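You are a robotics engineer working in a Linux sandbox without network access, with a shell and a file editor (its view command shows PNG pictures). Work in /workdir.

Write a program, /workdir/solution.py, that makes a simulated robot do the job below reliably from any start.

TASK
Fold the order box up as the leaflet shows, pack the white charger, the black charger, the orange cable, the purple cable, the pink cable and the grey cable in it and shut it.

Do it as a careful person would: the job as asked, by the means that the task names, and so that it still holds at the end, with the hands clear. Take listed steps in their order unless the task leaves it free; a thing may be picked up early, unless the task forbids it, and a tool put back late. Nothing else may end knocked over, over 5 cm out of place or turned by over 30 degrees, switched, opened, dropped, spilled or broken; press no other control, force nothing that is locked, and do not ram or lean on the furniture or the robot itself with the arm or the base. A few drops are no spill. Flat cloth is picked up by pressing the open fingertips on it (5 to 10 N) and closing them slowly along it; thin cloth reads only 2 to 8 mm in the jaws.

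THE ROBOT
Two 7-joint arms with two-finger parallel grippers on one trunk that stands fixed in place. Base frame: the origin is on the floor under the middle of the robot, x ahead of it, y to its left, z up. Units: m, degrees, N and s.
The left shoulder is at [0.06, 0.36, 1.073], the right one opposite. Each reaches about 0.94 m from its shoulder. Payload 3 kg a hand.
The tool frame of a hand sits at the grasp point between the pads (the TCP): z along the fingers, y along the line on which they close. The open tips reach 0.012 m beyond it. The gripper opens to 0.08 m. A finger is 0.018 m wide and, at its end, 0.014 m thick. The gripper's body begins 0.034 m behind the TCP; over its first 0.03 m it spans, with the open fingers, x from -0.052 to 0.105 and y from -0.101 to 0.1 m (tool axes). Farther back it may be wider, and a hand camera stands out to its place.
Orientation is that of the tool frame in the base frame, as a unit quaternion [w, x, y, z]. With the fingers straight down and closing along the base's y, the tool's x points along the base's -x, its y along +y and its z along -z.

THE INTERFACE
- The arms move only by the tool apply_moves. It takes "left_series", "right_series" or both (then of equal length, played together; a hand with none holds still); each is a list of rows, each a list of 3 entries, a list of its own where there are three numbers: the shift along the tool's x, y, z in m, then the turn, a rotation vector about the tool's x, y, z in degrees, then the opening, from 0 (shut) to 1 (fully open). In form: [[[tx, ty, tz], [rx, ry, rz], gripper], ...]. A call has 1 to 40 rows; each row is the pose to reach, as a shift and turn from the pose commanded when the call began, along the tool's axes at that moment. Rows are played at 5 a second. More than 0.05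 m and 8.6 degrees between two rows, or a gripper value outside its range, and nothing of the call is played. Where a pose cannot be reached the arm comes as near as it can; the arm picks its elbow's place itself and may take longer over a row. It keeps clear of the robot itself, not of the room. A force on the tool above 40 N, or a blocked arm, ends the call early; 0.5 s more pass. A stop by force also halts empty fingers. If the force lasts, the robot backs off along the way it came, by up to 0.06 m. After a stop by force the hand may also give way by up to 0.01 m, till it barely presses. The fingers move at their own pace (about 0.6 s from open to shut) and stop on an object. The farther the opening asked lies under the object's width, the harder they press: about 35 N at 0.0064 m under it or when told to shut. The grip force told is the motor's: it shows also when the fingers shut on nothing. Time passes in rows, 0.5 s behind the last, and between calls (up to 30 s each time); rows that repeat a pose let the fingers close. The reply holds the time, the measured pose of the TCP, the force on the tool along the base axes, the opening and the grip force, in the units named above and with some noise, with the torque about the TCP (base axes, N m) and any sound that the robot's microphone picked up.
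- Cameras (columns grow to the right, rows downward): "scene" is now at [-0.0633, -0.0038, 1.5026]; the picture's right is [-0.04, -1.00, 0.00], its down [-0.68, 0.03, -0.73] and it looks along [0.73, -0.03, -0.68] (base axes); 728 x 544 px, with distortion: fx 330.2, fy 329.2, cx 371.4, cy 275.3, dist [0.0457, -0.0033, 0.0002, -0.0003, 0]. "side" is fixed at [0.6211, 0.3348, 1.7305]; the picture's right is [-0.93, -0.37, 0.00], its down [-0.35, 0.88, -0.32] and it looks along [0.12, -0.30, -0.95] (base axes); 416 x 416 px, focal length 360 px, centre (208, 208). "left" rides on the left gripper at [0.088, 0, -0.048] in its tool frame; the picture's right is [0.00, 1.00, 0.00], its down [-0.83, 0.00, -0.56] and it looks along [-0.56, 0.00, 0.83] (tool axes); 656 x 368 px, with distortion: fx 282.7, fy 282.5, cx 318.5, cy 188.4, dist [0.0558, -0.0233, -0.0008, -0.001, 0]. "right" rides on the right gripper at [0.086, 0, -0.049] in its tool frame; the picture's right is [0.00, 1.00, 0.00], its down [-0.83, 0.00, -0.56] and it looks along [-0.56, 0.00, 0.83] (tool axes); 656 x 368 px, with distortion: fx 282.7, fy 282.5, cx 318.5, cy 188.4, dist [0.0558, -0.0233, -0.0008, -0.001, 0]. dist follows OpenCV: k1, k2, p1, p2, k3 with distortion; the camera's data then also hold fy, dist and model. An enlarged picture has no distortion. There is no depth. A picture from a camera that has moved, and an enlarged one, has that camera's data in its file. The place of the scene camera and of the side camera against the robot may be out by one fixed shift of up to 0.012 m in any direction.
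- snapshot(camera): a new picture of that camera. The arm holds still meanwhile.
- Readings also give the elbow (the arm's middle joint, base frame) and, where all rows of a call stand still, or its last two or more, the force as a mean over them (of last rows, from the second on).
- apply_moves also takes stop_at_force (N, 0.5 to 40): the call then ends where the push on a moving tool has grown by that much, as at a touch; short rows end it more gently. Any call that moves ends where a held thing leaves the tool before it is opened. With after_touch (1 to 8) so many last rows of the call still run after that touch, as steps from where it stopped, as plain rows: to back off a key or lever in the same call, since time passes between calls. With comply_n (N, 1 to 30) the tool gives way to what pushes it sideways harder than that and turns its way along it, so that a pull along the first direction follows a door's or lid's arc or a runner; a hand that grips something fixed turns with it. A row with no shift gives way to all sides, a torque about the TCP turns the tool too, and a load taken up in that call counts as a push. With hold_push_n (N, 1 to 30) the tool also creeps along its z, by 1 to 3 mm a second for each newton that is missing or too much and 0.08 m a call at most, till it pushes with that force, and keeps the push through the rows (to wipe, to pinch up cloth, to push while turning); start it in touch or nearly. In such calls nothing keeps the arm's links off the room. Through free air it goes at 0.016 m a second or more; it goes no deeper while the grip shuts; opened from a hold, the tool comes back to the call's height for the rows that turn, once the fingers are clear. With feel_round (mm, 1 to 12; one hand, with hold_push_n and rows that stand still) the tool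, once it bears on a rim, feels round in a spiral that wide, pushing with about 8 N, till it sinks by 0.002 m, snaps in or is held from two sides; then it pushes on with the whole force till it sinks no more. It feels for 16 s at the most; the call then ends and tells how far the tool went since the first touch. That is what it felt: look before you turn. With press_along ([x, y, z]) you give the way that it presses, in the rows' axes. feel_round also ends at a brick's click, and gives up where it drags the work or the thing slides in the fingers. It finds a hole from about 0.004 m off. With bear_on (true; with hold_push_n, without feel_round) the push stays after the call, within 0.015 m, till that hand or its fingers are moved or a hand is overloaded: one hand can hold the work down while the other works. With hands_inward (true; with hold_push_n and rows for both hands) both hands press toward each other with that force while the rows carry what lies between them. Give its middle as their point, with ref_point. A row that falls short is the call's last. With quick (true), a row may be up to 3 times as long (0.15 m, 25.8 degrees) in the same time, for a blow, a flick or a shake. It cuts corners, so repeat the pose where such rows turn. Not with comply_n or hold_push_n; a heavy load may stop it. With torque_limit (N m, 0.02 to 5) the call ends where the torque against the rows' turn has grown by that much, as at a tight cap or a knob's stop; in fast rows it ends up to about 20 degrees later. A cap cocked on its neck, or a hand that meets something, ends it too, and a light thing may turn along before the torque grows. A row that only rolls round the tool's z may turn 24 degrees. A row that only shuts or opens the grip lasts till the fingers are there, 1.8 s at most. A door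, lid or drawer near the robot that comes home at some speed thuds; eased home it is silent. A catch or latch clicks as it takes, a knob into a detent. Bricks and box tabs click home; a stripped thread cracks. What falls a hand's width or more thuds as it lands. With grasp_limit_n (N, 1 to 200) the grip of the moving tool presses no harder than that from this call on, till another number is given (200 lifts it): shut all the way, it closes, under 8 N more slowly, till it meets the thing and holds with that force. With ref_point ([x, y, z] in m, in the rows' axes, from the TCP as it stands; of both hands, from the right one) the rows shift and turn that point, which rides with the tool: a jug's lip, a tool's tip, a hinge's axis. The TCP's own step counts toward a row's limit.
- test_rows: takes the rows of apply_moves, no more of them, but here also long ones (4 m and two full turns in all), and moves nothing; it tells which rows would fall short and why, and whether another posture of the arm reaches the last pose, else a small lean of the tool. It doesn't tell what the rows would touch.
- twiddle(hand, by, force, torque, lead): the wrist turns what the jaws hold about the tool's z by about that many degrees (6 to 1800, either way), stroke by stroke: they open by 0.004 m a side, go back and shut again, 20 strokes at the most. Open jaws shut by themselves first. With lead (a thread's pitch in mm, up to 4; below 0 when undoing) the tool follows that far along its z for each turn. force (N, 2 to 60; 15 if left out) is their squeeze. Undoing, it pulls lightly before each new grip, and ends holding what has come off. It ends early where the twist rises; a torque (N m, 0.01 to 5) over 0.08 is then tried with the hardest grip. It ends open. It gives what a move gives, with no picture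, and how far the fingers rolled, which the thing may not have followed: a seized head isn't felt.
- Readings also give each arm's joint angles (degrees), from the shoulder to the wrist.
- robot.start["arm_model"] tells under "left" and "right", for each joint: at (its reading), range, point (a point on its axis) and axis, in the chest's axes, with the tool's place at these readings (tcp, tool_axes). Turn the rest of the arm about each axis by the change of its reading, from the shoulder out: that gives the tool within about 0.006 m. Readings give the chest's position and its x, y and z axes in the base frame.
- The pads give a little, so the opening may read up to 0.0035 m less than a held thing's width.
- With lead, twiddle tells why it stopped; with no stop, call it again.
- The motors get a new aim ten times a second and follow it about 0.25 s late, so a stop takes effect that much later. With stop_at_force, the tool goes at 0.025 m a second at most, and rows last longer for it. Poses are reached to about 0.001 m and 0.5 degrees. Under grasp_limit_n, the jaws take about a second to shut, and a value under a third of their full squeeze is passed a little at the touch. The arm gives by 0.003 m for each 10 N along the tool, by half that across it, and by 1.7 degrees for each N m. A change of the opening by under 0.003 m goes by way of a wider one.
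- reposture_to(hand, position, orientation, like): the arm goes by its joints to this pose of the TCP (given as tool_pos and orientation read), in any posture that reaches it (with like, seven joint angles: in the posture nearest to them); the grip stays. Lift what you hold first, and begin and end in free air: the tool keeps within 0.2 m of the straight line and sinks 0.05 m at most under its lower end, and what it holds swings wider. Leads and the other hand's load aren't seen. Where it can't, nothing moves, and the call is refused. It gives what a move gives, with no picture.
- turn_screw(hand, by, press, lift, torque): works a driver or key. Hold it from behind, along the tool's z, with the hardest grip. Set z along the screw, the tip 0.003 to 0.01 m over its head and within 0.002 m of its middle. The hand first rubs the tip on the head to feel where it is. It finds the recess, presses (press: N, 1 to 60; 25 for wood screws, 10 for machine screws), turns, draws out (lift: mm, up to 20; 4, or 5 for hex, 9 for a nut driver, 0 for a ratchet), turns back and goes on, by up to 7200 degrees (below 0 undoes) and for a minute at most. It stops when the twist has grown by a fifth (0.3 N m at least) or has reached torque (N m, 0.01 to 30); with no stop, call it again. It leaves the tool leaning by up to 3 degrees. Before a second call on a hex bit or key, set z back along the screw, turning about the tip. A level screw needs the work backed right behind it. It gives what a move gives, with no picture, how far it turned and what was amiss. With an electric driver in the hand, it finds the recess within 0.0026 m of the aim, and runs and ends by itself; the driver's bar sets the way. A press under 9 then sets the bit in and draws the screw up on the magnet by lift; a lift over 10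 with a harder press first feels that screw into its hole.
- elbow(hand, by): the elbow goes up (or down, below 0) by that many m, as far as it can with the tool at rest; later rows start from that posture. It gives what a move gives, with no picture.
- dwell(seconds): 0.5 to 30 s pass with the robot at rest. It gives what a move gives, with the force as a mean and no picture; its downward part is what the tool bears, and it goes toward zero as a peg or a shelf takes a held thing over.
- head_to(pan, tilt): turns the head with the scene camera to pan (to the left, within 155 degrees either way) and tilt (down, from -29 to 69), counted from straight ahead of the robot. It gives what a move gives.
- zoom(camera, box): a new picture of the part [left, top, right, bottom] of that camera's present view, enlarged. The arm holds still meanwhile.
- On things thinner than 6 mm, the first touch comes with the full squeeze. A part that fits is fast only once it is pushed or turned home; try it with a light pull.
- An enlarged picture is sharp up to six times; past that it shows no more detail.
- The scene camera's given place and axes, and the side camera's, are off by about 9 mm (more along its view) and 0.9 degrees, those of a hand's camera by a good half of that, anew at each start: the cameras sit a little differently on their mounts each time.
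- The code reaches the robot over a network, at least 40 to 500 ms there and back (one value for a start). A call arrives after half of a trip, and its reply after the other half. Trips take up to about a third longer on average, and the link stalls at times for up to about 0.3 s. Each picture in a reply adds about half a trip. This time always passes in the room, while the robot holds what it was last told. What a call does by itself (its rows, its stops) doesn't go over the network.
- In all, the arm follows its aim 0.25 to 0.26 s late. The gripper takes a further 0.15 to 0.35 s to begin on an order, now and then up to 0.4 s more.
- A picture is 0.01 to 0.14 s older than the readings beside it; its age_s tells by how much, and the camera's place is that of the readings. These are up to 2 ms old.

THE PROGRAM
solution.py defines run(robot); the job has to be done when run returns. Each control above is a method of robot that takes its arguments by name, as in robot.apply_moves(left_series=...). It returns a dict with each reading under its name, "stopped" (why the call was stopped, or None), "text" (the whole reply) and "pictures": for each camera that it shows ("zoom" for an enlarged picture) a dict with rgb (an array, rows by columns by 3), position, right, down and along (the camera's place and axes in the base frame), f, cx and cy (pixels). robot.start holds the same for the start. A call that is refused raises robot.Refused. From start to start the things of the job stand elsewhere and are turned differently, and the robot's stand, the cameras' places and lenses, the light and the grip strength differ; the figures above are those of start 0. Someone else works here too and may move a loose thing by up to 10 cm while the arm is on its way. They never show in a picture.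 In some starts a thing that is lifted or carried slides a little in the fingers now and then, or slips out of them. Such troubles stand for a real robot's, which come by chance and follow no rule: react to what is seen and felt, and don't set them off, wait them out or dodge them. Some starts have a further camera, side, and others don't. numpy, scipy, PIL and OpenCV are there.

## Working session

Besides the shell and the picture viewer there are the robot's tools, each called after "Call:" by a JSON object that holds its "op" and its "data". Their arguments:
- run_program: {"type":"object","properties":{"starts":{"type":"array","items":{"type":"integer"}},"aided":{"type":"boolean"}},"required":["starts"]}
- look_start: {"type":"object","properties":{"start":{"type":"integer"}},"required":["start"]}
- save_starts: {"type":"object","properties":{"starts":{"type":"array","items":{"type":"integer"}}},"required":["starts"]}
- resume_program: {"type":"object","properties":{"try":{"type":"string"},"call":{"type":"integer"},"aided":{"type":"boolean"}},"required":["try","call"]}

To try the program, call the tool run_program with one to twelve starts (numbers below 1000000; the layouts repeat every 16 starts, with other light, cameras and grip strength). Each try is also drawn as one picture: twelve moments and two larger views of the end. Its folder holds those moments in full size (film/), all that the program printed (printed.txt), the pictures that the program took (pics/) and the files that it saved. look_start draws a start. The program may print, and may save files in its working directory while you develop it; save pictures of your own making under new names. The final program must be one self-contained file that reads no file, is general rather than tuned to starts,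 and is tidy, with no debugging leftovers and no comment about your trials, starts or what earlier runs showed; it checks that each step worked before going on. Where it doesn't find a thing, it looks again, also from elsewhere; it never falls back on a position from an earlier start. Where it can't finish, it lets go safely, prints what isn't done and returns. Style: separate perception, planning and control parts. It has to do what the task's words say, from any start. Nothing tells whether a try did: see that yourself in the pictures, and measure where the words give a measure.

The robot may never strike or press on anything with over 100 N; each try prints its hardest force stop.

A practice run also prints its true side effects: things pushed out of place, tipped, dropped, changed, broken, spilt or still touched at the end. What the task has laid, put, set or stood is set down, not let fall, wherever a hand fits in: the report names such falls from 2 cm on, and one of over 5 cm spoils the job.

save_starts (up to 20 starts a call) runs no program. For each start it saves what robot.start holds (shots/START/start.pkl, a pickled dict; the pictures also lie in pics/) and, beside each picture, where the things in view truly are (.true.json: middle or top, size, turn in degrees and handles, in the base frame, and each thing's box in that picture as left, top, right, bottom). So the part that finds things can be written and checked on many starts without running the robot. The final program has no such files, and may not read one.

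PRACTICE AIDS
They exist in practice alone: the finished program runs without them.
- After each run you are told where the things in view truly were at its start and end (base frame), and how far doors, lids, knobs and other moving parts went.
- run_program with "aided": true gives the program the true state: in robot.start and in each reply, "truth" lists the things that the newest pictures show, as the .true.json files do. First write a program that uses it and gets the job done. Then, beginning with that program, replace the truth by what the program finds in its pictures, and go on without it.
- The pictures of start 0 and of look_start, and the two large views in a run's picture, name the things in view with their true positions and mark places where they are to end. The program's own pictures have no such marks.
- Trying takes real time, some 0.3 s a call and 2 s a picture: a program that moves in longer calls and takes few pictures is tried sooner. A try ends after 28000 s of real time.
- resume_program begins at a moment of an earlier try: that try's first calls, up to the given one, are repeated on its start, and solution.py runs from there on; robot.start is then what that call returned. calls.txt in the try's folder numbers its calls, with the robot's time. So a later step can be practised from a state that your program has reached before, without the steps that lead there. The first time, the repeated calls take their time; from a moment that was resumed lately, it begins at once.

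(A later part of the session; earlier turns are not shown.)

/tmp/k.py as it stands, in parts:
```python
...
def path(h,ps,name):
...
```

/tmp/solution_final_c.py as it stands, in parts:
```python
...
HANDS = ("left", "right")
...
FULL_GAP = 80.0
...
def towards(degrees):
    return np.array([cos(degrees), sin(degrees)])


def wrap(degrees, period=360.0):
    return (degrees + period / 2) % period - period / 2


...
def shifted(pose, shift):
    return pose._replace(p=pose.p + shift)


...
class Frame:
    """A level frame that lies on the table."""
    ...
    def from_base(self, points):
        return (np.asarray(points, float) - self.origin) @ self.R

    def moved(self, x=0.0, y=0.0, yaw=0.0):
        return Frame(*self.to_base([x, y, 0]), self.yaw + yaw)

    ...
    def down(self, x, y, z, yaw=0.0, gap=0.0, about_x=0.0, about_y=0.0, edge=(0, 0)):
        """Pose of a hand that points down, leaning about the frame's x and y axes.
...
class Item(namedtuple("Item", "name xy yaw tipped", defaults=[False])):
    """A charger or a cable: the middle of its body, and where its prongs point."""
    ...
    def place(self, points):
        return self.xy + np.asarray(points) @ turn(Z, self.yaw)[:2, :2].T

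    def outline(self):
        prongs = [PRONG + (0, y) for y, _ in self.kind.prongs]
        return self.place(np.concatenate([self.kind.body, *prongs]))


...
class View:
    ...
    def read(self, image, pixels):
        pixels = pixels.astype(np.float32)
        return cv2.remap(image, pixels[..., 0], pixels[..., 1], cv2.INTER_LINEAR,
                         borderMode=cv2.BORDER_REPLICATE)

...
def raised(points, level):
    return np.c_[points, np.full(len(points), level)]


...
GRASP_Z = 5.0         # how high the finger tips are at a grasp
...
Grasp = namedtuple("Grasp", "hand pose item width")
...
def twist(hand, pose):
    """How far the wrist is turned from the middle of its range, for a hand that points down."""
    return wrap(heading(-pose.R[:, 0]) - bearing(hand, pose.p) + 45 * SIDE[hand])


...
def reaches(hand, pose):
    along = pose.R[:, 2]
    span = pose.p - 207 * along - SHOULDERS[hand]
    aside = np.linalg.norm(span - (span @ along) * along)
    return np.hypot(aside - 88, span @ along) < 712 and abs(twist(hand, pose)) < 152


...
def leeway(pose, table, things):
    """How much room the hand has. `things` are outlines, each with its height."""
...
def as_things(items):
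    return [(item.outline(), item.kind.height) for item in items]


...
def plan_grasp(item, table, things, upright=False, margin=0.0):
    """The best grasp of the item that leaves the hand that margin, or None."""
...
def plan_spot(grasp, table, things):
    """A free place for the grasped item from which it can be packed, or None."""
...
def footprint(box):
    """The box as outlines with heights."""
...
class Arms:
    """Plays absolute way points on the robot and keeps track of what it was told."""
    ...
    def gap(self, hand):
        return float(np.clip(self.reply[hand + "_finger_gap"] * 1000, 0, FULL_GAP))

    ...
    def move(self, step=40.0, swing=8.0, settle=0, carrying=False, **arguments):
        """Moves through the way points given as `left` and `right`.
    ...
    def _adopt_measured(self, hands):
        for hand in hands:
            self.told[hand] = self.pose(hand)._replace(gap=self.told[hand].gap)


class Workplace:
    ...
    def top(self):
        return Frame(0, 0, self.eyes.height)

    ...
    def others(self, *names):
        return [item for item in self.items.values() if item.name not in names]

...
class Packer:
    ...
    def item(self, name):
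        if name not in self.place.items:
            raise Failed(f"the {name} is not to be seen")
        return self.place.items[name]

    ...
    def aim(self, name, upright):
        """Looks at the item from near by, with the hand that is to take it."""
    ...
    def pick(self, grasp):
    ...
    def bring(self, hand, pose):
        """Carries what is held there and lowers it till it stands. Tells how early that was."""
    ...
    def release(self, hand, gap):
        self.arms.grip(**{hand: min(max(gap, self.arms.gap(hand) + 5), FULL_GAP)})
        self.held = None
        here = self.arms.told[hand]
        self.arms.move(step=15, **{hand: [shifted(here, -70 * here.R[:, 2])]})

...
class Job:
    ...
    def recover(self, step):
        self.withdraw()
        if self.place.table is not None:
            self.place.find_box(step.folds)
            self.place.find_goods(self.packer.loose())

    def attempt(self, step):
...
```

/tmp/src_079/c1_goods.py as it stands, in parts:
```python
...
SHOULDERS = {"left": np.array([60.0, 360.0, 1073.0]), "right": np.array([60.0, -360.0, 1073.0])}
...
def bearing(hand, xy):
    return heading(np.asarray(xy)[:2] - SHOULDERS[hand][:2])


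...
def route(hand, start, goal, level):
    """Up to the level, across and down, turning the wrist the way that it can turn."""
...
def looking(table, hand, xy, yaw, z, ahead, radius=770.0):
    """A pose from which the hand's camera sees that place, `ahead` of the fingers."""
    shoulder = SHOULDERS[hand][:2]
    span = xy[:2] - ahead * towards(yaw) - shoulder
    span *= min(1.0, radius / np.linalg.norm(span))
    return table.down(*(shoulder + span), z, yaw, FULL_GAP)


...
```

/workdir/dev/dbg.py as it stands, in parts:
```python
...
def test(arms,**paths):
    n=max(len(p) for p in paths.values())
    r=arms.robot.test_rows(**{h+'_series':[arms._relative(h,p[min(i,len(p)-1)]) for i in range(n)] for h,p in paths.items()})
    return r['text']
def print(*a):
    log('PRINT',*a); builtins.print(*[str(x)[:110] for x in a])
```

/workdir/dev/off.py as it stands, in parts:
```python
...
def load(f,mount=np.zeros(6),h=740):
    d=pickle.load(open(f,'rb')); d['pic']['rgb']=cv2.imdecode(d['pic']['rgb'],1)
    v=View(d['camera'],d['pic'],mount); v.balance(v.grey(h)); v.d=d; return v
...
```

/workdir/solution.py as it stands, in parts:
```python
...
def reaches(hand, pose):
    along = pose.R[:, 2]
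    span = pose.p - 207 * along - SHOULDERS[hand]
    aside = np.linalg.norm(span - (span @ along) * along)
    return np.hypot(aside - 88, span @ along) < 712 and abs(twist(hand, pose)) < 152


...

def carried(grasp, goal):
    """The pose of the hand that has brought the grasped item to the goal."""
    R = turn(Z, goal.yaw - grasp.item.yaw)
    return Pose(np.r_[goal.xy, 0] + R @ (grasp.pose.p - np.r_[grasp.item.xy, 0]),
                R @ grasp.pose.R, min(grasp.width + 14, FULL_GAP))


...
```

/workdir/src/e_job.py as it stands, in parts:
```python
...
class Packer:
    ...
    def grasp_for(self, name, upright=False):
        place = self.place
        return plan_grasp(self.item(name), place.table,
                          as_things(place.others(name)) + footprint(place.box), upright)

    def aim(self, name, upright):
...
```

View /tmp/a.png

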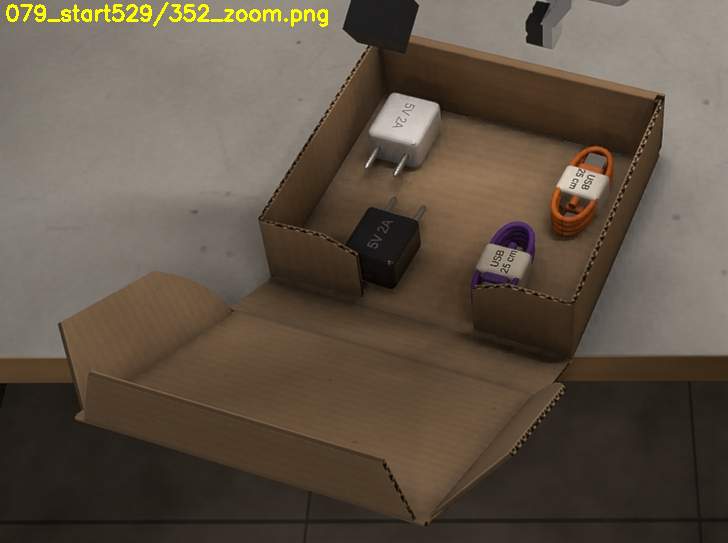

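```bash
cd /workdir && grep -n "Kind\b\|Kind(" src/b3_items.py src/b1_model.py | head; sed -n '/^class Item/,/^def /p' src/b*.py | head -50; sed -n '/^def carry_route/,/^def /p' src/c1_goods.py; cat > dev/xreach.py <<'EOF'
def run(robot):
    arms=Arms(robot); top=Frame(0,0,740); xy=np.array([934.,-82]); b=bearing('right',xy)
    builtins.print(robot.start['chest position'],robot.start['chest axes'])
    arms.move(right=route('right',arms.told['right'],looking(top,'right',xy,b,150,75,790),900))
    for flip in (0,):
      for lean in (25,35,45,55):
        def P(r): return top.moved(*(SHOULDERS['right'][:2]+r*towards(b)),b).down(0,0,8,flip,40,0,-lean)
        rs=list(range(860,915,2))
        t=test(arms,right=[shifted(P(850),60*Z)]+[P(r) for r in rs])
        m=re.search(r'row (\d+)',t); r=rs[int(m.group(1))-2]; p=P(r)
        along=p.R[:,2]; span=p.p-207*along-SHOULDERS['right']; aside=np.linalg.norm(span-(span@along)*along)
        builtins.print(lean,r,round(np.hypot(aside-88,span@along),1),t[t.index('('):][:130])
EOF
dev/mk x=xreach; tail -3 runs/079_start529/calls.txt
```

```text
src/b1_model.py:95:Kind = namedtuple("Kind", "length width height body prongs")
src/b1_model.py:98:CHARGER = (Kind(40.0, 34.0, 24.0, oval(40, 34, 14), [(-9.5, 0), (9.5, 0)]),
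src/b1_model.py:99:           Kind(40.0, 24.0, 34.0, oval(40, 24, 14), [(0, -9.5), (0, 9.5)]))
src/b1_model.py:100:CABLE = (Kind(66.0, 27.0, 18.0, oval(66, 26, 2.6), []),
src/b1_model.py:101:         Kind(66.0, 18.0, 26.0, oval(66, 17, 4), []))
class Item(namedtuple("Item", "name xy yaw tipped", defaults=[False])):
    """A charger or a cable: the middle of its body, and where its prongs point."""

    @property
    def kind(self):
        return GOODS[self.name][self.tipped]

    def place(self, points):
        return self.xy + np.asarray(points) @ turn(Z, self.yaw)[:2, :2].T

    def outline(self):
        prongs = [PRONG + (0, y) for y, _ in self.kind.prongs]
        return self.place(np.concatenate([self.kind.body, *prongs]))


# ======================================================================================
# Perception: pictures
# ======================================================================================

# What the goods lie on: its lightness, redness and blueness, how much each of these counts,
# and how alike a thing must look there to be taken for an item.
Ground = namedtuple("Ground", "tone weight alike")
TABLE_GROUND = Ground(np.zeros(3), np.float32([1, 1, 1]), 0.6)
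CARD_GROUND = Ground(np.array([-0.38, 0.36, -0.48]), np.float32([0.3, 1, 1]), 0.5)


class View:
    """A picture with its camera. `mount` is the camera's error: a shift and a turn."""

    def __init__(self, camera, picture, mount):
        self.camera = camera
        self.picture = picture
        self.rgb = np.asarray(picture["rgb"], np.float32)
        self.ground = TABLE_GROUND
        self.blind = (0.0, 0.0)    # the rows between these are not to be used
        self.mount_at(mount)

    def mount_at(self, mount):
        axes = np.array([self.picture[k] for k in ("right", "down", "along")], float)
        self.mount = np.array(mount, float)
        self.position = np.array(self.picture["position"]) * 1000 + self.mount[:3] @ axes
        self.axes = Rotation.from_rotvec(np.radians(self.mount[3:])).as_matrix() @ axes

    def project(self, points):
        seen = (np.asarray(points) - self.position) @ self.axes.T
        x, y = (np.clip(seen[..., i] / np.maximum(seen[..., 2], 1.0), -8, 8) for i in (0, 1))
        k1, k2, p1, p2, k3 = self.picture.get("dist", np.zeros(5))
        r = np.minimum(x * x + y * y, 2.2)
        radial = 1 + r * (k1 + r * (k2 + r * k3))
        u = x * radial + 2 * p1 * x * y + p2 * (r + 2 * x * x)
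def carry_route(hand, start, goal, box):
    """To above the goal: low over the table, and higher only over the walls of the box."""
    halfway = route(hand, start, goal, 0)[1]
    count = int(max(np.linalg.norm(halfway.p - start.p) / 20,
                    np.linalg.norm(turn_vector(start.R.T @ halfway.R)) / 7.5)) + 2
    poses = [between(a, b, share) for a, b in ((start, halfway), (halfway, goal))
             for share in np.linspace(0, 1, count)[:-1]] + [goal, goal]
    points = np.array([pose.p for pose in poses])
    walls = [outline for outline, height in footprint(box) if height > 20]
    away = distances(points, np.concatenate(walls)) if walls else np.inf
    points[:, 2] = goal.p[2] + np.interp(away, (50, 100), (OVER_WALL, CARRY))
    return [pose._replace(p=point, gap=0) for pose, point in zip(poses, points)]


def in_the_way(item, taken):
303 768.5 s zoom
304 772.5 s apply_moves
305 778.0 s apply_moves
```

Call:
{"op": "resume_program", "data": {"try": "079_start529", "call": 305}}

```text
start 529: the program ran to its end; ended at 784 s after 5 calls; force stops 0; side effects: none; picture: runs/080_start529/film.png
truly, at the start (base frame, m): order box middle [0.669, 0.149, 0.741], turned 2.0 degrees; white charger middle [0.869, 0.11, 0.752], turned 164.0 degrees; order box inside top [0.669, 0.15, 0.743], turned 2.0 degrees; black charger middle [0.734, -0.145, 0.752], turned -77.0 degrees; orange cable middle [0.653, -0.133, 0.749], turned -156.0 degrees; purple cable middle [0.727, -0.284, 0.749], turned -46.0 degrees; pink cable middle [0.868, -0.15, 0.749], turned 40.0 degrees; grey cable middle [0.833, -0.068, 0.749], turned -165.0 degrees; order box left side middle [0.553, 0.144, 0.741], turned to 0.0 degrees (shut 90.0, open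 0.0); order box back wall middle [0.665, 0.26, 0.741], turned to -0.0 degrees (shut 90.0, open 0.0); order box left back ear middle [0.548, 0.255, 0.741], turned to 0.0 degrees (shut 90.0, open 0.0); order box front wall middle [0.674, 0.037, 0.741], turned to -0.0 degrees (shut 90.0, open 0.0); order box left front ear middle [0.558, 0.031, 0.741], turned to -0.0 degrees (shut 90.0, open 0.0); order box wall top middle [0.675, 0.008, 0.741], turned to -0.0 degrees (shut 90.0, open 0.0); order box right side middle [0.786, 0.153, 0.741], turned to 0.0 degrees (shut 90.0, open 0.0); order box inner wall middle [0.676, -0.019, 0.741], turned to -0.0 degrees (shut 90.0, open 0.0)
truly, at the end (base frame, m): order box middle [0.64, 0.049, 0.741], turned 71.0 degrees; white charger middle [0.691, 0.095, 0.755], turned 160.0 degrees; order box inside top [0.638, 0.05, 0.743], turned 71.0 degrees; black charger middle [0.611, 0.096, 0.755], turned -22.0 degrees; orange cable middle [0.65, -0.018, 0.752], turned 158.0 degrees; purple cable middle [0.588, 0.029, 0.752], turned -19.0 degrees; pink cable middle [0.934, -0.082, 0.749], turned 41.0 degrees; grey cable middle [0.781, -0.356, 0.749], turned 150.0 degrees; order box left front ear middle [0.698, -0.038, 0.767], turned to 89.6 degrees (shut 90.0, open 0.0); order box wall top middle [0.719, 0.022, 0.792], turned to 77.6 degrees (shut 90.0, open 0.0); order box front wall middle [0.722, 0.021, 0.767], turned to 89.6 degrees (shut 90.0, open 0.0); order box inner wall middle [0.715, 0.023, 0.768], turned to 101.4 degrees (shut 90.0, open 0.0); order box right front ear middle [0.74, 0.081, 0.767], turned to 89.6 degrees (shut 90.0, open 0.0); order box left side middle [0.609, -0.038, 0.767], turned to 88.7 degrees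 (shut 90.0, open 0.0); order box right side middle [0.671, 0.136, 0.767], turned to 88.7 degrees (shut 90.0, open 0.0); order box left back ear middle [0.54, 0.017, 0.767], turned to 90.3 degrees (shut 90.0, open 0.0)
truly, parts that move: order box left side turns from 90 (shut) to 0 (open) degrees: 0 at the start, -0.1 to 88.8 on the way, 88.7 at the end; order box back wall turns from 90 (shut) to 0 (open) degrees: -0 at the start, -1 to 29.7 on the way, 29.5 at the end; order box left back ear turns from 90 (shut) to 0 (open) degrees: 0 at the start, -2.3 to 133.9 on the way, 90.3 at the end; order box front wall turns from 90 (shut) to 0 (open) degrees: -0 at the start, -0 to 90.7 on the way, 89.6 at the end; order box left front ear turns from 90 (shut) to 0 (open) degrees: -0 at the start, -2.4 to 135.6 on the way, 89.6 at the end; order box wall top turns from 90 (shut) to 0 (open) degrees: -0 at the start, -0.2 to 80 on the way, 77.6 at the end; order box right side turns from 90 (shut) to 0 (open) degrees: 0 at the start, 0 to 88.8 on the way, 88.7 at the end; order box inner wall turns from 90 (shut) to 0 (open) degrees: -0 at the start, -0 to 115.3 on the way, 101.4 at the end
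[0.0001, 0.0, 1.073] [[1.0, 0.0, 0.0], [0.0, 1.0, 0.0], [0.0, 0.0, 1.0]]
25 876 722.4 (row 10: the arm is stretched; short by 0.003 m and 0.0 degrees; no clear posture reaches the last pose from here)
35 894 723.2 (row 19: the arm is stretched; short by 0.004 m and 0.0 degrees; no clear posture reaches the last pose from here)
45 902 723.1 (row 23: the arm is stretched; short by 0.004 m and 0.0 degrees; no clear posture reaches the last pose from here)
55 900 722.8 (row 22: joint 2 at its end (1 is at the shoulder); short by 0.004 m and 0.0 degrees; no clear posture reaches the last pose from
```

```bash
cd /workdir && sed -n '/^class Table/,$p' src/b3_items.py | head -48; grep -n "reaches(" src/*.py; cat > dev/rmap.py <<'EOF'
import glob,time
exec(''.join(open(f).read() for f in sorted(glob.glob('/workdir/src/*.py'))))
class T:
    frame=Frame(0,0,740); edge=530
    def clearance(s,p): return np.full(len(p),200.)
for name in ('pink cable','white charger'):
    out=[]
    for off in range(0,181,15):
        lo,hi=840,950
        while hi-lo>2:
            r=(lo+hi)/2; t=time.time()
            g=plan_grasp(Item(name,SHOULDERS['right'][:2]+r*towards(15),15+off),T(),[]); dt=time.time()-t
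            lo,hi=(r,hi) if g else (lo,r)
        out.append(round(lo))
    print(name,out,round(dt,2))
EOF
python3 dev/rmap.py
```

```text
class Table:
    """What else is on the table, and where its near edge runs."""

    def __init__(self, views, box, items):
        self.frame = Frame(0, 0, box.frame.origin[2])
        self.plan = plan = Plan((440, 1100), (-620, 520), 3.0)
        height = self.frame.origin[2]
        other = np.zeros(plan.xy.shape[:2], bool)
        for view in views:
            seen = tones(plan.of(view, cv2.GaussianBlur(view.colour, (0, 0), 0.8), height, 1.0))
            shown = view.shows(view.project(plan.points(height)), 8)
            known = [shadow(view, outline, height) for outline in face_outlines(view, box)]
            known += [np.r_[outline, shadow(view, raised(outline, height + 24), height)]
                      for outline in map(Item.outline, items)]
            shown &= cv2.dilate(plan.mask(known), disc(5)) == 0
            light = seen[..., 0]
            odd = ((light < -0.75) | (np.linalg.norm(seen[..., 1:], axis=2) > 0.3)
                   | (abs(light - cv2.GaussianBlur(light, (0, 0), 1.6)) > 0.075))
            other |= shown & odd
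        self.edge = table_edge(views[0], height)
        _, labels, stats, _ = cv2.connectedComponentsWithStats(other.astype(np.uint8))
        other &= (stats[labels, cv2.CC_STAT_AREA] > 25) & (plan.xy[..., 0] > self.edge + 45)
        self.other = cv2.morphologyEx(other.astype(np.uint8), cv2.MORPH_CLOSE, disc(15))
        self.room = plan.cell * (cv2.distanceTransform(1 - self.other, cv2.DIST_L2, 5)
                                 - cv2.distanceTransform(self.other, cv2.DIST_L2, 5))

    def clearance(self, points):
        """How far the points are from the other things on the table."""
        cells = np.round((np.asarray(points)[..., :2] - self.plan.corner) / self.plan.cell)
        cells = np.clip(cells, 0, np.array(self.room.shape[::-1]) - 1).astype(int)
        return self.room[cells[..., 1], cells[..., 0]]


src/c1_goods.py:34:def reaches(hand, pose):
src/c1_goods.py:163:        room = leeway(pose, table, things) if reaches(hand, pose) else -1
src/c1_goods.py:189:                and reaches(grasp.hand, pose)
pink cable [895, 897, 897, 881, 876, 885, 886, 885, 885, 895, 897, 897, 895] 0.29
white charger [900, 898, 900, 888, 883, 886, 888, 886, 893, 900, 900, 900, 900] 0.32
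```

```bash
cd /workdir && python3 - <<'EOF'
import sys; sys.path.insert(0,'dev'); from ed import *
sub('c1','''def reaches(hand, pose):
''','''def reaches(hand, pose, spare=7.0):
''')
sub('c1','''span @ along) < 712 and''','''span @ along) < 719 - spare and''')
sub('c1','''def carried(grasp, goal):''','''def plan_far_grasp(item, table, things):
    """The stretched arm pinches the near end of an item whose middle is out of reach."""
    hand = min(HANDS, key=lambda hand: np.linalg.norm(item.xy - SHOULDERS[hand][:2]))
    if np.linalg.norm(item.xy - SHOULDERS[hand][:2]) < 870:
        return None
    straight = bearing(hand, item.xy)
    for depth, swing in product((20, 16, 13, 10, 7, 4), (20, 10, 0)):
        frame = table.frame.moved(
            *item.xy, straight + np.clip(wrap(item.yaw - straight, 90), -swing, swing))
        along, across, _ = frame.from_base(raised(item.outline(), 0)).T
        x = along.min() + depth
        end = across[along < x + 6]
        pose = frame.down(x, (end.min() + end.max()) / 2, GRASP_Z + 3, gap=FULL_GAP, about_y=-45)
        if reaches(hand, pose, spare=1) and leeway(pose, table, things) > 0:
            return Grasp(hand, pose, item, np.ptp(across))
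    return None


def carried(grasp, goal):''')
sub('e_job','''        place = self.place
        return plan_grasp(self.item(name), place.table,
                          as_things(place.others(name)) + footprint(place.box), upright)
''','''        place, item = self.place, self.item(name)
        things = as_things(place.others(name)) + footprint(place.box)
        grasp = plan_grasp(item, place.table, things, upright)
        return grasp if grasp or upright else plan_far_grasp(item, place.table, things)
''')
EOF
sed -i 's/g=plan_grasp(\(Item.*,T(),\[\]\));/g=plan_far_grasp(\1);/; s/lo,hi=840,950/lo,hi=871,960/' dev/rmap.py; python3 dev/rmap.py; grep -n "^def oval" -A8 src/*.py; grep -n "^PRONG" src/*.py; cat dev/xrec.py | head -30; grep -n "zoom" runs/079_start529/calls.txt | head -12 | tr '\n' ' '
```

```text
pink cable [871, 871, 871, 871, 871, 871, 871, 871, 871, 871, 871, 871, 871] 0.01
white charger [871, 871, 871, 871, 871, 871, 871, 871, 871, 871, 871, 871, 871] 0.01
src/b1_model.py:86:def oval(length, width, squareness, middle=(0, 0)):
src/b1_model.py-87-    circle = towards(np.arange(7.5, 360, 15)).T
src/b1_model.py-88-    return np.sign(circle) * abs(circle) ** (2 / squareness) * [length / 2, width / 2] + middle
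src/b1_model.py-89-
src/b1_model.py-90-
src/b1_model.py-91-PRONGS = 17.0
src/b1_model.py-92-PRONG = oval(18, 3.5, 8, (28, 0))
src/b1_model.py-93-
src/b1_model.py-94-# `prongs` tells how far each prong is beside and above the middle of the body.
src/b1_model.py:91:PRONGS = 17.0
src/b1_model.py:92:PRONG = oval(18, 3.5, 8, (28, 0))
def main(job):
    p=job.place; p.arms._adopt_measured(HANDS); job.recover(job.steps[0]); log('worked',job.steps[0].worked()); job.run()
4:4 6.0 s zoom 23:23 51.4 s zoom 24:24 51.8 s zoom 63:63 145.5 s zoom 64:64 146.0 s zoom 65:65 150.4 s zoom 90:90 220.4 s zoom 171:171 447.0 s zoom 181:181 476.7 s zoom 186:186 486.4 s zoom 197:197 521.8 s zoom 210:210 550.8 s zoom 
```

```bash
cd /workdir && python3 - <<'EOF'
import sys; sys.path.insert(0,'dev'); from ed import *
sub('c1','GRASP_Z + 3, gap=FULL_GAP, about_y=-45)','GRASP_Z + 3, 180, FULL_GAP, about_y=-45)')
EOF
awk 'length>100' src/*.py; python3 dev/rmap.py; dev/mk "stop=lay out"
```

```text
pink cable [925, 924, 922, 918, 913, 909, 904, 909, 913, 918, 922, 924, 925] 0.0
white charger [911, 916, 917, 917, 916, 913, 909, 913, 920, 925, 929, 931, 929] 0.0
```

Call:
{"op": "run_program", "data": {"starts": [529], "aided": true}}

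```text
start 529: the program ran to its end; ended at 219 s after 89 calls; force stops 0; side effects: none; picture: runs/081_start529/film.png
truly, at the start (base frame, m): order box middle [0.669, 0.149, 0.741], turned 2.0 degrees; white charger middle [0.869, 0.11, 0.752], turned 164.0 degrees; order box inside top [0.669, 0.15, 0.743], turned 2.0 degrees; black charger middle [0.734, -0.145, 0.752], turned -77.0 degrees; orange cable middle [0.653, -0.133, 0.749], turned -156.0 degrees; purple cable middle [0.727, -0.284, 0.749], turned -46.0 degrees; pink cable middle [0.868, -0.15, 0.749], turned 40.0 degrees; grey cable middle [0.833, -0.068, 0.749], turned -165.0 degrees; order box left side middle [0.553, 0.144, 0.741], turned to 0.0 degrees (shut 90.0, open 0.0); order box back wall middle [0.665, 0.26, 0.741], turned to -0.0 degrees (shut 90.0, open 0.0); order box left back ear middle [0.548, 0.255, 0.741], turned to 0.0 degrees (shut 90.0, open 0.0); order box front wall middle [0.674, 0.037, 0.741], turned to -0.0 degrees (shut 90.0, open 0.0); order box left front ear middle [0.558, 0.031, 0.741], turned to -0.0 degrees (shut 90.0, open 0.0); order box wall top middle [0.675, 0.008, 0.741], turned to -0.0 degrees (shut 90.0, open 0.0); order box right side middle [0.786, 0.153, 0.741], turned to 0.0 degrees (shut 90.0, open 0.0); order box inner wall middle [0.676, -0.019, 0.741], turned to -0.0 degrees (shut 90.0, open 0.0)
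truly, at the end (base frame, m): order box middle [0.67, 0.148, 0.741], turned 2.0 degrees; white charger middle [0.59, -0.314, 0.752], turned 132.0 degrees; order box inside top [0.67, 0.15, 0.743], turned 2.0 degrees; black charger middle [0.795, -0.28, 0.752], turned -64.0 degrees; orange cable middle [0.637, -0.261, 0.749], turned -167.0 degrees; purple cable middle [0.727, -0.284, 0.749], turned -46.0 degrees; pink cable middle [0.678, -0.319, 0.749], turned -21.0 degrees; grey cable middle [0.779, -0.356, 0.749], turned 150.0 degrees
truly, parts that move: order box left side turns from 90 (shut) to 0 (open) degrees: 0 at the start, 0 to 0 on the way, 0 at the end; order box back wall turns from 90 (shut) to 0 (open) degrees: -0 at the start, -0 to -0 on the way, 0 at the end; order box left back ear turns from 90 (shut) to 0 (open) degrees: 0 at the start, 0 to 0 on the way, 0 at the end; order box front wall turns from 90 (shut) to 0 (open) degrees: -0 at the start, -0 to -0 on the way, -0 at the end; order box left front ear turns from 90 (shut) to 0 (open) degrees: -0 at the start, -0 to -0 on the way, -0 at the end; order box wall top turns from 90 (shut) to 0 (open) degrees: -0 at the start, -0 to -0 on the way, -0 at the end; order box right side turns from 90 (shut) to 0 (open) degrees: 0 at the start, 0 to 0 on the way, 0 at the end; order box inner wall turns from 90 (shut) to 0 (open) degrees: -0 at the start, -0 to -0 on the way, -0 at the end
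```

```bash
cd /workdir && sed -n '/PRINT/,$p' runs/081_start529/log.txt | cut -c1-170
```

```text
(no output)
```

```bash
cd /workdir && grep -n "ITEMS\|==" runs/081_start529/log.txt | cut -c1-150; tail -22 runs/081_start529/log.txt | cut -c1-140
```

```text
1:== find the things @0
32:    ITEMS s  whi:0.80[ 1. -2.]1 bla:0.75[-1.  1.]-2 ora:0.80[-1.  0.]0 pur:0.83[-1.  0.]-1 pin:0.80[-1. -1.]-1 gre:0.86[-2.  0.]0
33:== make room @24
36:    ITEMS r  ora:0.78[0. 1.]0
48:    ITEMS r  bla:0.76[-1.  2.]-2
60:    ITEMS r  gre:0.87[-1.  0.]0
72:    ITEMS r  pin:0.78[1. 1.]1
86:    ITEMS l  whi:0.79[ 1. -1.]1
98:    ITEMS r  whi:0.86[ 0. -2.]-1
109:    ITEMS s  whi:0.78[-1.  0.]1 bla:0.77[-1.  0.]0 ora:0.79[0. 0.]0 pur:0.83[-1.  0.]-1 pin:0.80[-1.  0.]-1 gre:0.85[-2.  0.]0
110:== lay out the blank @89
71 t171 pick:1732 B670,148,2  | l:197,-46,17 F0,0,0 g33.8
72 t172 pick:1733 B670,148,2  | l:197,-46,49 F0,-1,0 g33.8
73 t177 bring:1740 B670,148,2  | l:18,-344,50 F0,0,0 g33.8
74 t180 bring:1741 B670,148,2  | l:19,-344,17 F0,0,0 g33.8
75 t181 release:1747 B670,148,2  | l:19,-344,17 F0,0,0 g48.7
76 t183 release:1750 B670,148,2  | l:0,-328,83 F0,0,0 g48.7
77 t190 park:1532 B670,148,2  | l:-323,483,312 F-1,1,0 g79.5
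78 t195 aim:1716 B670,148,2  | r:-39,-307,162 F0,1,0 g80.0
79 t195 aim:1717 B670,148,2  |right
    ITEMS r  whi:0.86[ 0. -2.]-1
80 t198 pick:1727 B670,148,2  | r:27,-351,49 F0,0,0 g56.2
81 t200 pick:1729 B670,148,2  | r:25,-350,16 F0,1,1 g56.2
82 t203 pick:1732 B670,148,2  | r:25,-350,17 F0,0,0 g33.5
83 t204 pick:1733 B670,148,2  | r:25,-351,48 F-1,-1,-1 g33.5
84 t207 bring:1740 B670,148,2  | r:-90,-464,49 F0,0,0 g33.5
85 t210 bring:1741 B670,148,2  | r:-90,-465,17 F1,0,1 g33.5
86 t212 release:1747 B670,148,2  | r:-90,-465,17 F0,0,0 g47.7
87 t213 release:1750 B670,148,2  | r:-90,-466,86 F0,0,0 g47.7
88 t219 park:1532 B670,148,2  | r:-367,-757,311 F0,0,0 g77.9
89 t219 find_goods:1623 B670,148,2  |scene
    ITEMS s  whi:0.78[-1.  0.]1 bla:0.77[-1.  0.]0 ora:0.79[0. 0.]0 pur:0.83[-1.  0.]-1 pin:0.80[-1.  0.]-1 gre:0.85[-2.  0.]0
== lay out the blank @89
```

```bash
cd /workdir && cat > dev/xfar.py <<'EOF'
def forced(item,table,depth):
    straight=bearing('right',item.xy); frame=table.frame.moved(*item.xy,straight)
    along,across,_=frame.from_base(raised(item.outline(),0)).T
    x=along.min()+depth; end=across[along<x+6]
    return Grasp('right',frame.down(x,(end.min()+end.max())/2,GRASP_Z+3,180,FULL_GAP,about_y=-45),item,np.ptp(across))
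def main(job):
    p=job.place; k=job.packer; p.arms._adopt_measured(HANDS); job.recover(job.steps[0]); job.attempt(job.steps[0])
    log('#### ROOM',{n[:3]:i.xy.round() for n,i in p.items.items()})
    for name,off,depth in [('pink cable',0,7),('pink cable',30,10),('pink cable',45,10),('pink cable',60,13),('pink cable',75,10),('pink cable',90,10),('white charger',0,7),('white charger',45,13),('white charger',180,10)]:
        try:
            g=k.aim(name,False); xy=np.array([780.,-130]); b=bearing('right',xy)
            per=360 if 'charger' in name else 180
            goals=[g.item._replace(xy=xy,yaw=b+s*off+q) for s in (1,-1) for q in range(0,360,per)]
            goals=[o for o in goals if reaches('right',carried(g,o))]
            goal=min(goals,key=lambda o:abs(twist('right',carried(g,o))))
            k.pick(g); k.bring('right',carried(g,goal)); k.release('right',carried(g,goal).gap); p.items[name]=goal
            k.aim(name,False); g=forced(p.items[name],p.table,depth)
            goal=plan_spot(g,p.table,as_things(p.others(name))+footprint(p.box))
            k.pick(g); gap=p.arms.gap('right'); e=k.bring('right',carried(g,goal)); k.release('right',carried(g,goal).gap); p.items[name]=goal
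            k.aim(name,False); it=p.items[name]
            log('#### OK',name,off,depth,round(gap),round(e),(it.xy-goal.xy).round(),round(wrap(it.yaw-goal.yaw,per)),it.tipped)
        except (Failed,ValueError) as t:
            was=p.items[name].xy; job.recover(job.steps[0]); log('#### FAIL',name,off,depth,t,(p.items[name].xy-was).round())
EOF
dev/mk x=xfar from=081_start529:24
```

```text
(no output)
```

Call:
{"op": "resume_program", "data": {"try": "079_start529", "call": 65}}

```text
start 529: the program ran to its end; ended at 304 s after 48 calls; force stops 0; side effects: ob lead2 is still touched; picture: runs/082_start529/film.png
truly, at the start (base frame, m): order box middle [0.669, 0.149, 0.741], turned 2.0 degrees; white charger middle [0.869, 0.11, 0.752], turned 164.0 degrees; order box inside top [0.669, 0.15, 0.743], turned 2.0 degrees; black charger middle [0.734, -0.145, 0.752], turned -77.0 degrees; orange cable middle [0.653, -0.133, 0.749], turned -156.0 degrees; purple cable middle [0.727, -0.284, 0.749], turned -46.0 degrees; pink cable middle [0.868, -0.15, 0.749], turned 40.0 degrees; grey cable middle [0.833, -0.068, 0.749], turned -165.0 degrees; order box left side middle [0.553, 0.144, 0.741], turned to 0.0 degrees (shut 90.0, open 0.0); order box back wall middle [0.665, 0.26, 0.741], turned to -0.0 degrees (shut 90.0, open 0.0); order box left back ear middle [0.548, 0.255, 0.741], turned to 0.0 degrees (shut 90.0, open 0.0); order box front wall middle [0.674, 0.037, 0.741], turned to -0.0 degrees (shut 90.0, open 0.0); order box left front ear middle [0.558, 0.031, 0.741], turned to -0.0 degrees (shut 90.0, open 0.0); order box wall top middle [0.675, 0.008, 0.741], turned to -0.0 degrees (shut 90.0, open 0.0); order box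 right side middle [0.786, 0.153, 0.741], turned to 0.0 degrees (shut 90.0, open 0.0); order box inner wall middle [0.676, -0.019, 0.741], turned to -0.0 degrees (shut 90.0, open 0.0)
truly, at the end (base frame, m): order box middle [0.67, 0.148, 0.741], turned 2.0 degrees; white charger middle [0.688, -0.324, 0.752], turned 128.0 degrees; order box inside top [0.67, 0.15, 0.743], turned 2.0 degrees; black charger middle [0.799, -0.28, 0.752], turned -65.0 degrees; orange cable middle [0.641, -0.26, 0.749], turned -167.0 degrees; purple cable middle [0.727, -0.284, 0.749], turned -46.0 degrees; pink cable middle [0.779, -0.13, 0.781], turned 17.0 degrees; grey cable middle [0.781, -0.356, 0.749], turned 150.0 degrees; order box inner wall middle [0.677, -0.019, 0.741], turned to -0.0 degrees (shut 90.0, open 0.0); order box wall top middle [0.675, 0.008, 0.741], turned to -0.0 degrees (shut 90.0, open 0.0); order box right front ear middle [0.791, 0.041, 0.742], turned to -0.0 degrees (shut 90.0, open 0.0); order box front wall middle [0.674, 0.037, 0.741], turned to -0.0 degrees (shut 90.0, open 0.0); order box left front ear middle [0.558, 0.031, 0.742], turned to -0.0 degrees (shut 90.0, open 0.0); order box right side middle [0.786, 0.153, 0.742], turned to 0.0 degrees (shut 90.0, open 0.0); order box left side middle [0.553, 0.144, 0.742], turned to 0.0 degrees (shut 90.0, open 0.0); order box right back ear middle [0.781, 0.264, 0.742], turned to 0.0 degrees (shut 90.0, open 0.0)
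truly, parts that move: order box left side turns from 90 (shut) to 0 (open) degrees: 0 at the start, 0 to 0 on the way, 0 at the end; order box back wall turns from 90 (shut) to 0 (open) degrees: -0 at the start, -0 to -0 on the way, 0 at the end; order box left back ear turns from 90 (shut) to 0 (open) degrees: 0 at the start, 0 to 0 on the way, 0 at the end; order box front wall turns from 90 (shut) to 0 (open) degrees: -0 at the start, -0 to -0 on the way, -0 at the end; order box left front ear turns from 90 (shut) to 0 (open) degrees: -0 at the start, -0 to -0 on the way, -0 at the end; order box wall top turns from 90 (shut) to 0 (open) degrees: -0 at the start, -0 to -0 on the way, -0 at the end; order box right side turns from 90 (shut) to 0 (open) degrees: 0 at the start, 0 to 0 on the way, 0 at the end; order box inner wall turns from 90 (shut) to 0 (open) degrees: -0 at the start, -0 to -0 on the way, -0 at the end
CRASH 'NoneType' object has no attribute 'yaw'
```

```bash
cd /workdir && grep "####\|PRINT\|CRASH\|!!" runs/082_start529/log.txt | cut -c1-260; sed -n 1,22p runs/082_start529/log.txt | cut -c1-150
```

```text
    !! ["stopped in row 10 (left hand): the force on the tool changed by as much as was asked; the commanded pose now lies on the row's line, as far along as the tool got"]
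    !! ["stopped in row 10 (right hand): the force on the tool changed by as much as was asked; the commanded pose now lies on the row's line, as far along as the tool got"]
#### ROOM {'gre': array([ 779., -356.]), 'pur': array([ 726., -284.]), 'pin': array([933., -83.]), 'whi': array([ 692., -332.]), 'bla': array([ 793., -272.]), 'ora': array([ 640., -260.])}
CRASH carried:991 < main:2369 < run:2340 AttributeError("'NoneType' object has no attribute 'yaw'")
25 t150 find_box:1576   |scene
    FIT s q1.00 [668.8 148.5 740. ] 2.2 err [-1.2  0.5] 0.2 
26 t150 find_goods:1623   |scene
    ITEMS s  whi:0.80[ 1. -2.]1 bla:0.76[  63. -135.]13 ora:0.80[ -13. -127.]-11 pur:0.83[-1.  0.]-1 pin:0.80[65. 67.]-1 gre:0.87[ -54. -288.]-45
== make room @26
27 t162 aim:1716   | r:133,-274,160 F0,0,0 g80.0
28 t162 aim:1717   |right
    ITEMS r  pin:0.77[66. 69.]1
29 t168 aim:1716   | r:133,-273,161 F0,0,0 g80.0
30 t168 aim:1717   |right
    ITEMS r  pin:0.77[66. 69.]1
31 t175 aim:1716   | r:133,-273,161 F0,0,0 g80.0
32 t175 aim:1717   |right
    ITEMS r  pin:0.77[66. 69.]1
33 t185 park:1532   | r:-366,-755,311 F0,-1,0 g80.0
34 t190 aim:1716   | l:135,-24,161 F0,0,0 g79.6
35 t190 aim:1717   |left
    ITEMS l  whi:0.78[ 1. -1.]-1
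36 t194 pick:1727   | l:198,-46,50 F1,-1,0 g55.6
37 t197 pick:1729   | l:199,-46,18 F1,0,0 g55.6
38 t198 pick:1732   | l:199,-46,18 F0,0,0 g33.7
39 t200 pick:1733   | l:199,-46,50 F0,0,0 g33.7
```

```bash
cd /workdir && sed -i 's/GRASP_Z + 3, 180/GRASP_Z + 4, 180/' src/c1_goods.py && sed -i 's/GRASP_Z+3/GRASP_Z+4/' dev/xfar.py && dev/mk x=xfar from=081_start529:24
```

```text
(no output)
```

Call:
{"op": "resume_program", "data": {"try": "079_start529", "call": 65}}

```text
start 529: the program ran to its end; ended at 781 s after 231 calls; force stops 0; side effects: none; picture: runs/083_start529/film.png
truly, at the start (base frame, m): order box middle [0.669, 0.149, 0.741], turned 2.0 degrees; white charger middle [0.869, 0.11, 0.752], turned 164.0 degrees; order box inside top [0.669, 0.15, 0.743], turned 2.0 degrees; black charger middle [0.734, -0.145, 0.752], turned -77.0 degrees; orange cable middle [0.653, -0.133, 0.749], turned -156.0 degrees; purple cable middle [0.727, -0.284, 0.749], turned -46.0 degrees; pink cable middle [0.868, -0.15, 0.749], turned 40.0 degrees; grey cable middle [0.833, -0.068, 0.749], turned -165.0 degrees; order box left side middle [0.553, 0.144, 0.741], turned to 0.0 degrees (shut 90.0, open 0.0); order box back wall middle [0.665, 0.26, 0.741], turned to -0.0 degrees (shut 90.0, open 0.0); order box left back ear middle [0.548, 0.255, 0.741], turned to 0.0 degrees (shut 90.0, open 0.0); order box front wall middle [0.674, 0.037, 0.741], turned to -0.0 degrees (shut 90.0, open 0.0); order box left front ear middle [0.558, 0.031, 0.741], turned to -0.0 degrees (shut 90.0, open 0.0); order box wall top middle [0.675, 0.008, 0.741], turned to -0.0 degrees (shut 90.0, open 0.0); order box right side middle [0.786, 0.153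, 0.741], turned to 0.0 degrees (shut 90.0, open 0.0); order box inner wall middle [0.676, -0.019, 0.741], turned to -0.0 degrees (shut 90.0, open 0.0)
truly, at the end (base frame, m): order box middle [0.67, 0.148, 0.741], turned 2.0 degrees; white charger middle [0.772, -0.133, 0.752], turned -163.0 degrees; order box inside top [0.67, 0.15, 0.743], turned 2.0 degrees; black charger middle [0.799, -0.28, 0.752], turned -65.0 degrees; orange cable middle [0.641, -0.26, 0.749], turned -167.0 degrees; purple cable middle [0.727, -0.284, 0.749], turned -46.0 degrees; pink cable middle [0.703, -0.38, 0.753], turned 88.0 degrees; grey cable middle [0.781, -0.356, 0.749], turned 150.0 degrees
truly, parts that move: order box left side turns from 90 (shut) to 0 (open) degrees: 0 at the start, 0 to 0 on the way, 0 at the end; order box back wall turns from 90 (shut) to 0 (open) degrees: -0 at the start, -0 to -0 on the way, 0 at the end; order box left back ear turns from 90 (shut) to 0 (open) degrees: 0 at the start, 0 to 0 on the way, 0 at the end; order box front wall turns from 90 (shut) to 0 (open) degrees: -0 at the start, -0 to -0 on the way, -0 at the end; order box left front ear turns from 90 (shut) to 0 (open) degrees: -0 at the start, -0 to -0 on the way, -0 at the end; order box wall top turns from 90 (shut) to 0 (open) degrees: -0 at the start, -0 to -0 on the way, -0 at the end; order box right side turns from 90 (shut) to 0 (open) degrees: 0 at the start, 0 to 0 on the way, 0 at the end; order box inner wall turns from 90 (shut) to 0 (open) degrees: -0 at the start, -0 to -0 on the way, -0 at the end
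```

```bash
cd /workdir && grep "####\|PRINT\|CRASH\|!!" runs/083_start529/log.txt | grep -v "as much as" | cut -c1-220; sed -n 9,16p runs/083_start529/log.txt | cut -c1-110
```

```text
#### ROOM {'gre': array([ 779., -356.]), 'pur': array([ 726., -284.]), 'pin': array([ 680., -344.]), 'whi': array([ 607., -319.]), 'bla': array([ 793., -272.]), 'ora': array([ 640., -260.])}
#### OK pink cable 0 7 26 7 [-1.  1.] 1 False
    !! ['right hand out of reach, approached as far as the arm can: row 7 (row 7: joint 6 at its end (1 is at the shoulder); short by 0.007 m and 1.0 degrees)']
#### FAIL pink cable 30 10 a pose is out of reach [ 1. -3.]
    !! ['right hand out of reach, approached as far as the arm can: row 7 (row 7: joint 6 at its end (1 is at the shoulder); short by 0.007 m and 1.0 degrees)']
#### FAIL pink cable 45 10 a pose is out of reach [7. 0.]
#### OK pink cable 60 13 27 12 [17. -5.] -29 False
    !! ['stopped in row 3 (right hand): the held thing left the tool; the commanded pose is now the measured one']
#### FAIL pink cable 75 10 stopped in row 3 (right hand): the held thing left the tool; the commanded pose is now the measured one [  0. -11.]
#### OK pink cable 90 10 66 1 [-1. -4.] -3 False
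#### OK white charger 0 7 34 1 [1. 0.] 1 False
#### FAIL white charger 45 13 the white charger is not in the fingers [20.  7.]
    !! ['stopped in row 1 (right hand): the held thing left the tool; the commanded pose is now the measured one']
#### FAIL white charger 180 10 the white charger is not in the fingers [1. 0.]
29 t171 pick:1727   | r:229,-256,48 F0,-1,1 g80.0
30 t173 pick:1729   | r:229,-256,16 F0,0,0 g80.0
31 t176 pick:1732   | r:229,-256,16 F0,0,0 g27.2
32 t177 pick:1733   | r:229,-256,48 F1,0,0 g27.2
33 t183 bring:1740   | r:-37,-501,49 F0,1,1 g27.2
34 t186 bring:1741   | r:-37,-502,16 F0,0,1 g27.2
    !! ["stopped in row 10 (right hand): the force on the tool changed by as much as was asked; the commanded 
35 t188 release:1747   | r:-36,-502,16 F0,0,0 g45.1
```

```bash
cd /workdir && grep -B4 "joint 6" runs/083_start529/log.txt | cut -c1-110
```

```text
97 t362 pick:1729   | r:77,-298,18 F0,-1,0 g80.0
98 t364 pick:1732   | r:77,-298,18 F0,0,0 g28.9
99 t366 pick:1733   | r:77,-299,49 F0,0,0 g28.9
100 t368 bring:1740   | r:18,-384,51 F0,0,0 g29.1
    !! ['right hand out of reach, approached as far as the arm can: row 7 (row 7: joint 6 at its end (1 is at 
--
123 t430 pick:1729   | r:77,-299,16 F0,-1,0 g79.9
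124 t433 pick:1732   | r:77,-299,17 F0,0,0 g26.2
125 t434 pick:1733   | r:77,-298,49 F0,0,-1 g26.2
126 t436 bring:1740   | r:19,-386,49 F-1,0,1 g25.9
    !! ['right hand out of reach, approached as far as the arm can: row 7 (row 7: joint 6 at its end (1 is at 
```

```bash
cd /workdir && cat dev/kin.py | head -50
```

```text
import numpy as np, pickle
from scipy.spatial.transform import Rotation as Ro
def rot(axis,deg):
    a=np.asarray(axis,float); a=a/np.linalg.norm(a); t=np.radians(deg)
    K=np.array([[0,-a[2],a[1]],[a[2],0,-a[0]],[-a[1],a[0],0]])
    return np.eye(3)+np.sin(t)*K+(1-np.cos(t))*K@K
class Arm:
    def __init__(s,start,hand):
        m=start['arm_model'][hand]
        s.at=np.array(m['at']); s.rng=np.array(m['range']); c=np.array(start['chest position'])
        s.pt=np.array(m['point'])+c; s.ax=np.array(m['axis']); s.tcp=np.array(m['tcp'])+c; s.R=np.array(m['tool_axes']).T
    def fk(s,q):
        R=np.eye(3);t=np.zeros(3);P=[];A=[]
        for i in range(7):
            p=R@s.pt[i]+t;a=R@s.ax[i];P.append(p);A.append(a)
            Q=rot(a,q[i]-s.at[i]);R=Q@R;t=Q@(t-p)+p
        return R@s.tcp+t,R@s.R,np.array(P),np.array(A)
    def ik(s,p,R,q0=None,it=80):
        q=np.array(s.at if q0 is None else q0,float)
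        for k in range(it):
            pp,RR,P,A=s.fk(q)
            e=np.r_[p-pp,0.3*Ro.from_matrix(R@RR.T).as_rotvec()]
            if np.linalg.norm(e)<2e-4: break
            J=np.vstack([np.cross(A,pp-P).T,0.3*A.T])
            mid=s.rng.mean(1);half=(s.rng[:,1]-s.rng[:,0])/2
            w=np.clip(1-(np.abs(q-mid)/half)**8,0.02,1)
            dq=w*((J).T@np.linalg.solve((J*w)@J.T+1e-4*np.eye(6),e))
            dq=np.degrees(dq); dq*=min(1,15/np.abs(dq).max())
            q=np.clip(q+dq,s.rng[:,0],s.rng[:,1])
        return q,np.linalg.norm(e)
if __name__=='__main__':
    np.set_printoptions(precision=3,suppress=True,linewidth=200)
    d=pickle.load(open('shots/0/start.pkl','rb'))
    R0=np.diag([-1.,1,-1])
    for h in('left','right'):
        a=Arm(d,h)
        for y in (0.45,0.3,0.15,0,-0.15,-0.3,-0.45):
            out=[]
            for z in (0.76,0.86,0.96):
                best=0
                for x in np.arange(0.4,1.0,0.01):
                    q,e=a.ik(np.array([x,y,z]),R0)
                    if e<1e-3: best=x
                out.append(round(best,2))
            print(h,y,out)
```

```bash
cd /workdir && cat > /tmp/k.py <<'EOF'
import sys,glob; sys.path.insert(0,'/workdir/dev'); from kin import *
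exec(''.join(open(f).read() for f in sorted(glob.glob('/workdir/src/*.py'))))
d=pickle.load(open('shots/0/start.pkl','rb')); a=Arm(d,'right'); print(a.rng.tolist())
top=Frame(0,0,740)
for f in sorted(glob.glob('runs/083_start529/v*_right.pkl'))[:12]:
    r=pickle.load(open(f,'rb'))['reply']; print(f[-14:-10],np.round(r['right_joint angles']).astype(int),end='; ')
print()
for lean in (25,35,45):
  for more in (0,-25,-50):
    out=[]
    for r in (760,700,650,600,550):
        P=top.moved(*(SHOULDERS['right'][:2]+r*towards(5)),5+more).down(0,0,40,180,40,0,-lean)
        q,e=a.ik(P.p/1000,P.R,[5,45,0,110,0,10,130+more])
        out.append(f'{q[4]:.0f}/{q[5]:.0f}'+('!' if e>1e-3 else ''))
    print(lean,more,out)
EOF
python3 /tmp/k.py
```

```text
[[-164.0, 164.0], [-99.0, 99.0], [-164.0, 164.0], [6.0, 174.0], [-164.0, 164.0], [-33.0, 179.0], [-209.0, 119.0]]
v028 [13 59  9 52 -8 70  3]; v051 [ 13  24   6 112  -4  44  52]; v063 [  3  15  -5 127   2  39 -26]; v073 [19 34 -2 96  1 50 -1]; v083 [ 64  50 -71 113  56  61  -5]; v085 [ 64  50 -71 113  56  61  -7]; v095 [ 57  52 -56  89  47  64 -58]; v111 [ 16  36  -1  93   1  52 -30]; v121 [ 12  38   2  88  -1  54 -49]; v137 [ 16  36  -1  91   1  52 -31]; v147 [ 10  38   4  88  -3  54 -48]; v157 [ 52  34 -59 120  39  49 -66]; 
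25 0 ['83/31!', '90/31!', '87/20', '69/-5', '62/-19']
25 -25 ['80/16!', '86/7!', '130/-33', '107/-31', '96/-24']
25 -50 ['164/-33!', '164/-33!', '164/-33!', '164/-33!', '126/-33']
35 0 ['90/16!', '60/-14', '52/-25', '47/-33!', '43/-33!']
35 -25 ['164/-33!', '107/-32', '95/-21', '74/-33!', '64/-33!']
35 -50 ['164/-33!', '164/-33!', '164/-33!', '128/-33', '131/-25']
45 0 ['46/-24', '38/-33!', '34/-33!', '30/-33!', '27/-33!']
45 -25 ['101/-31', '73/-33!', '58/-33!', '50/-33!', '44/-33!']
45 -50 ['164/-33!', '164/-33!', '144/-33', '136/-27', '144/-20']
```

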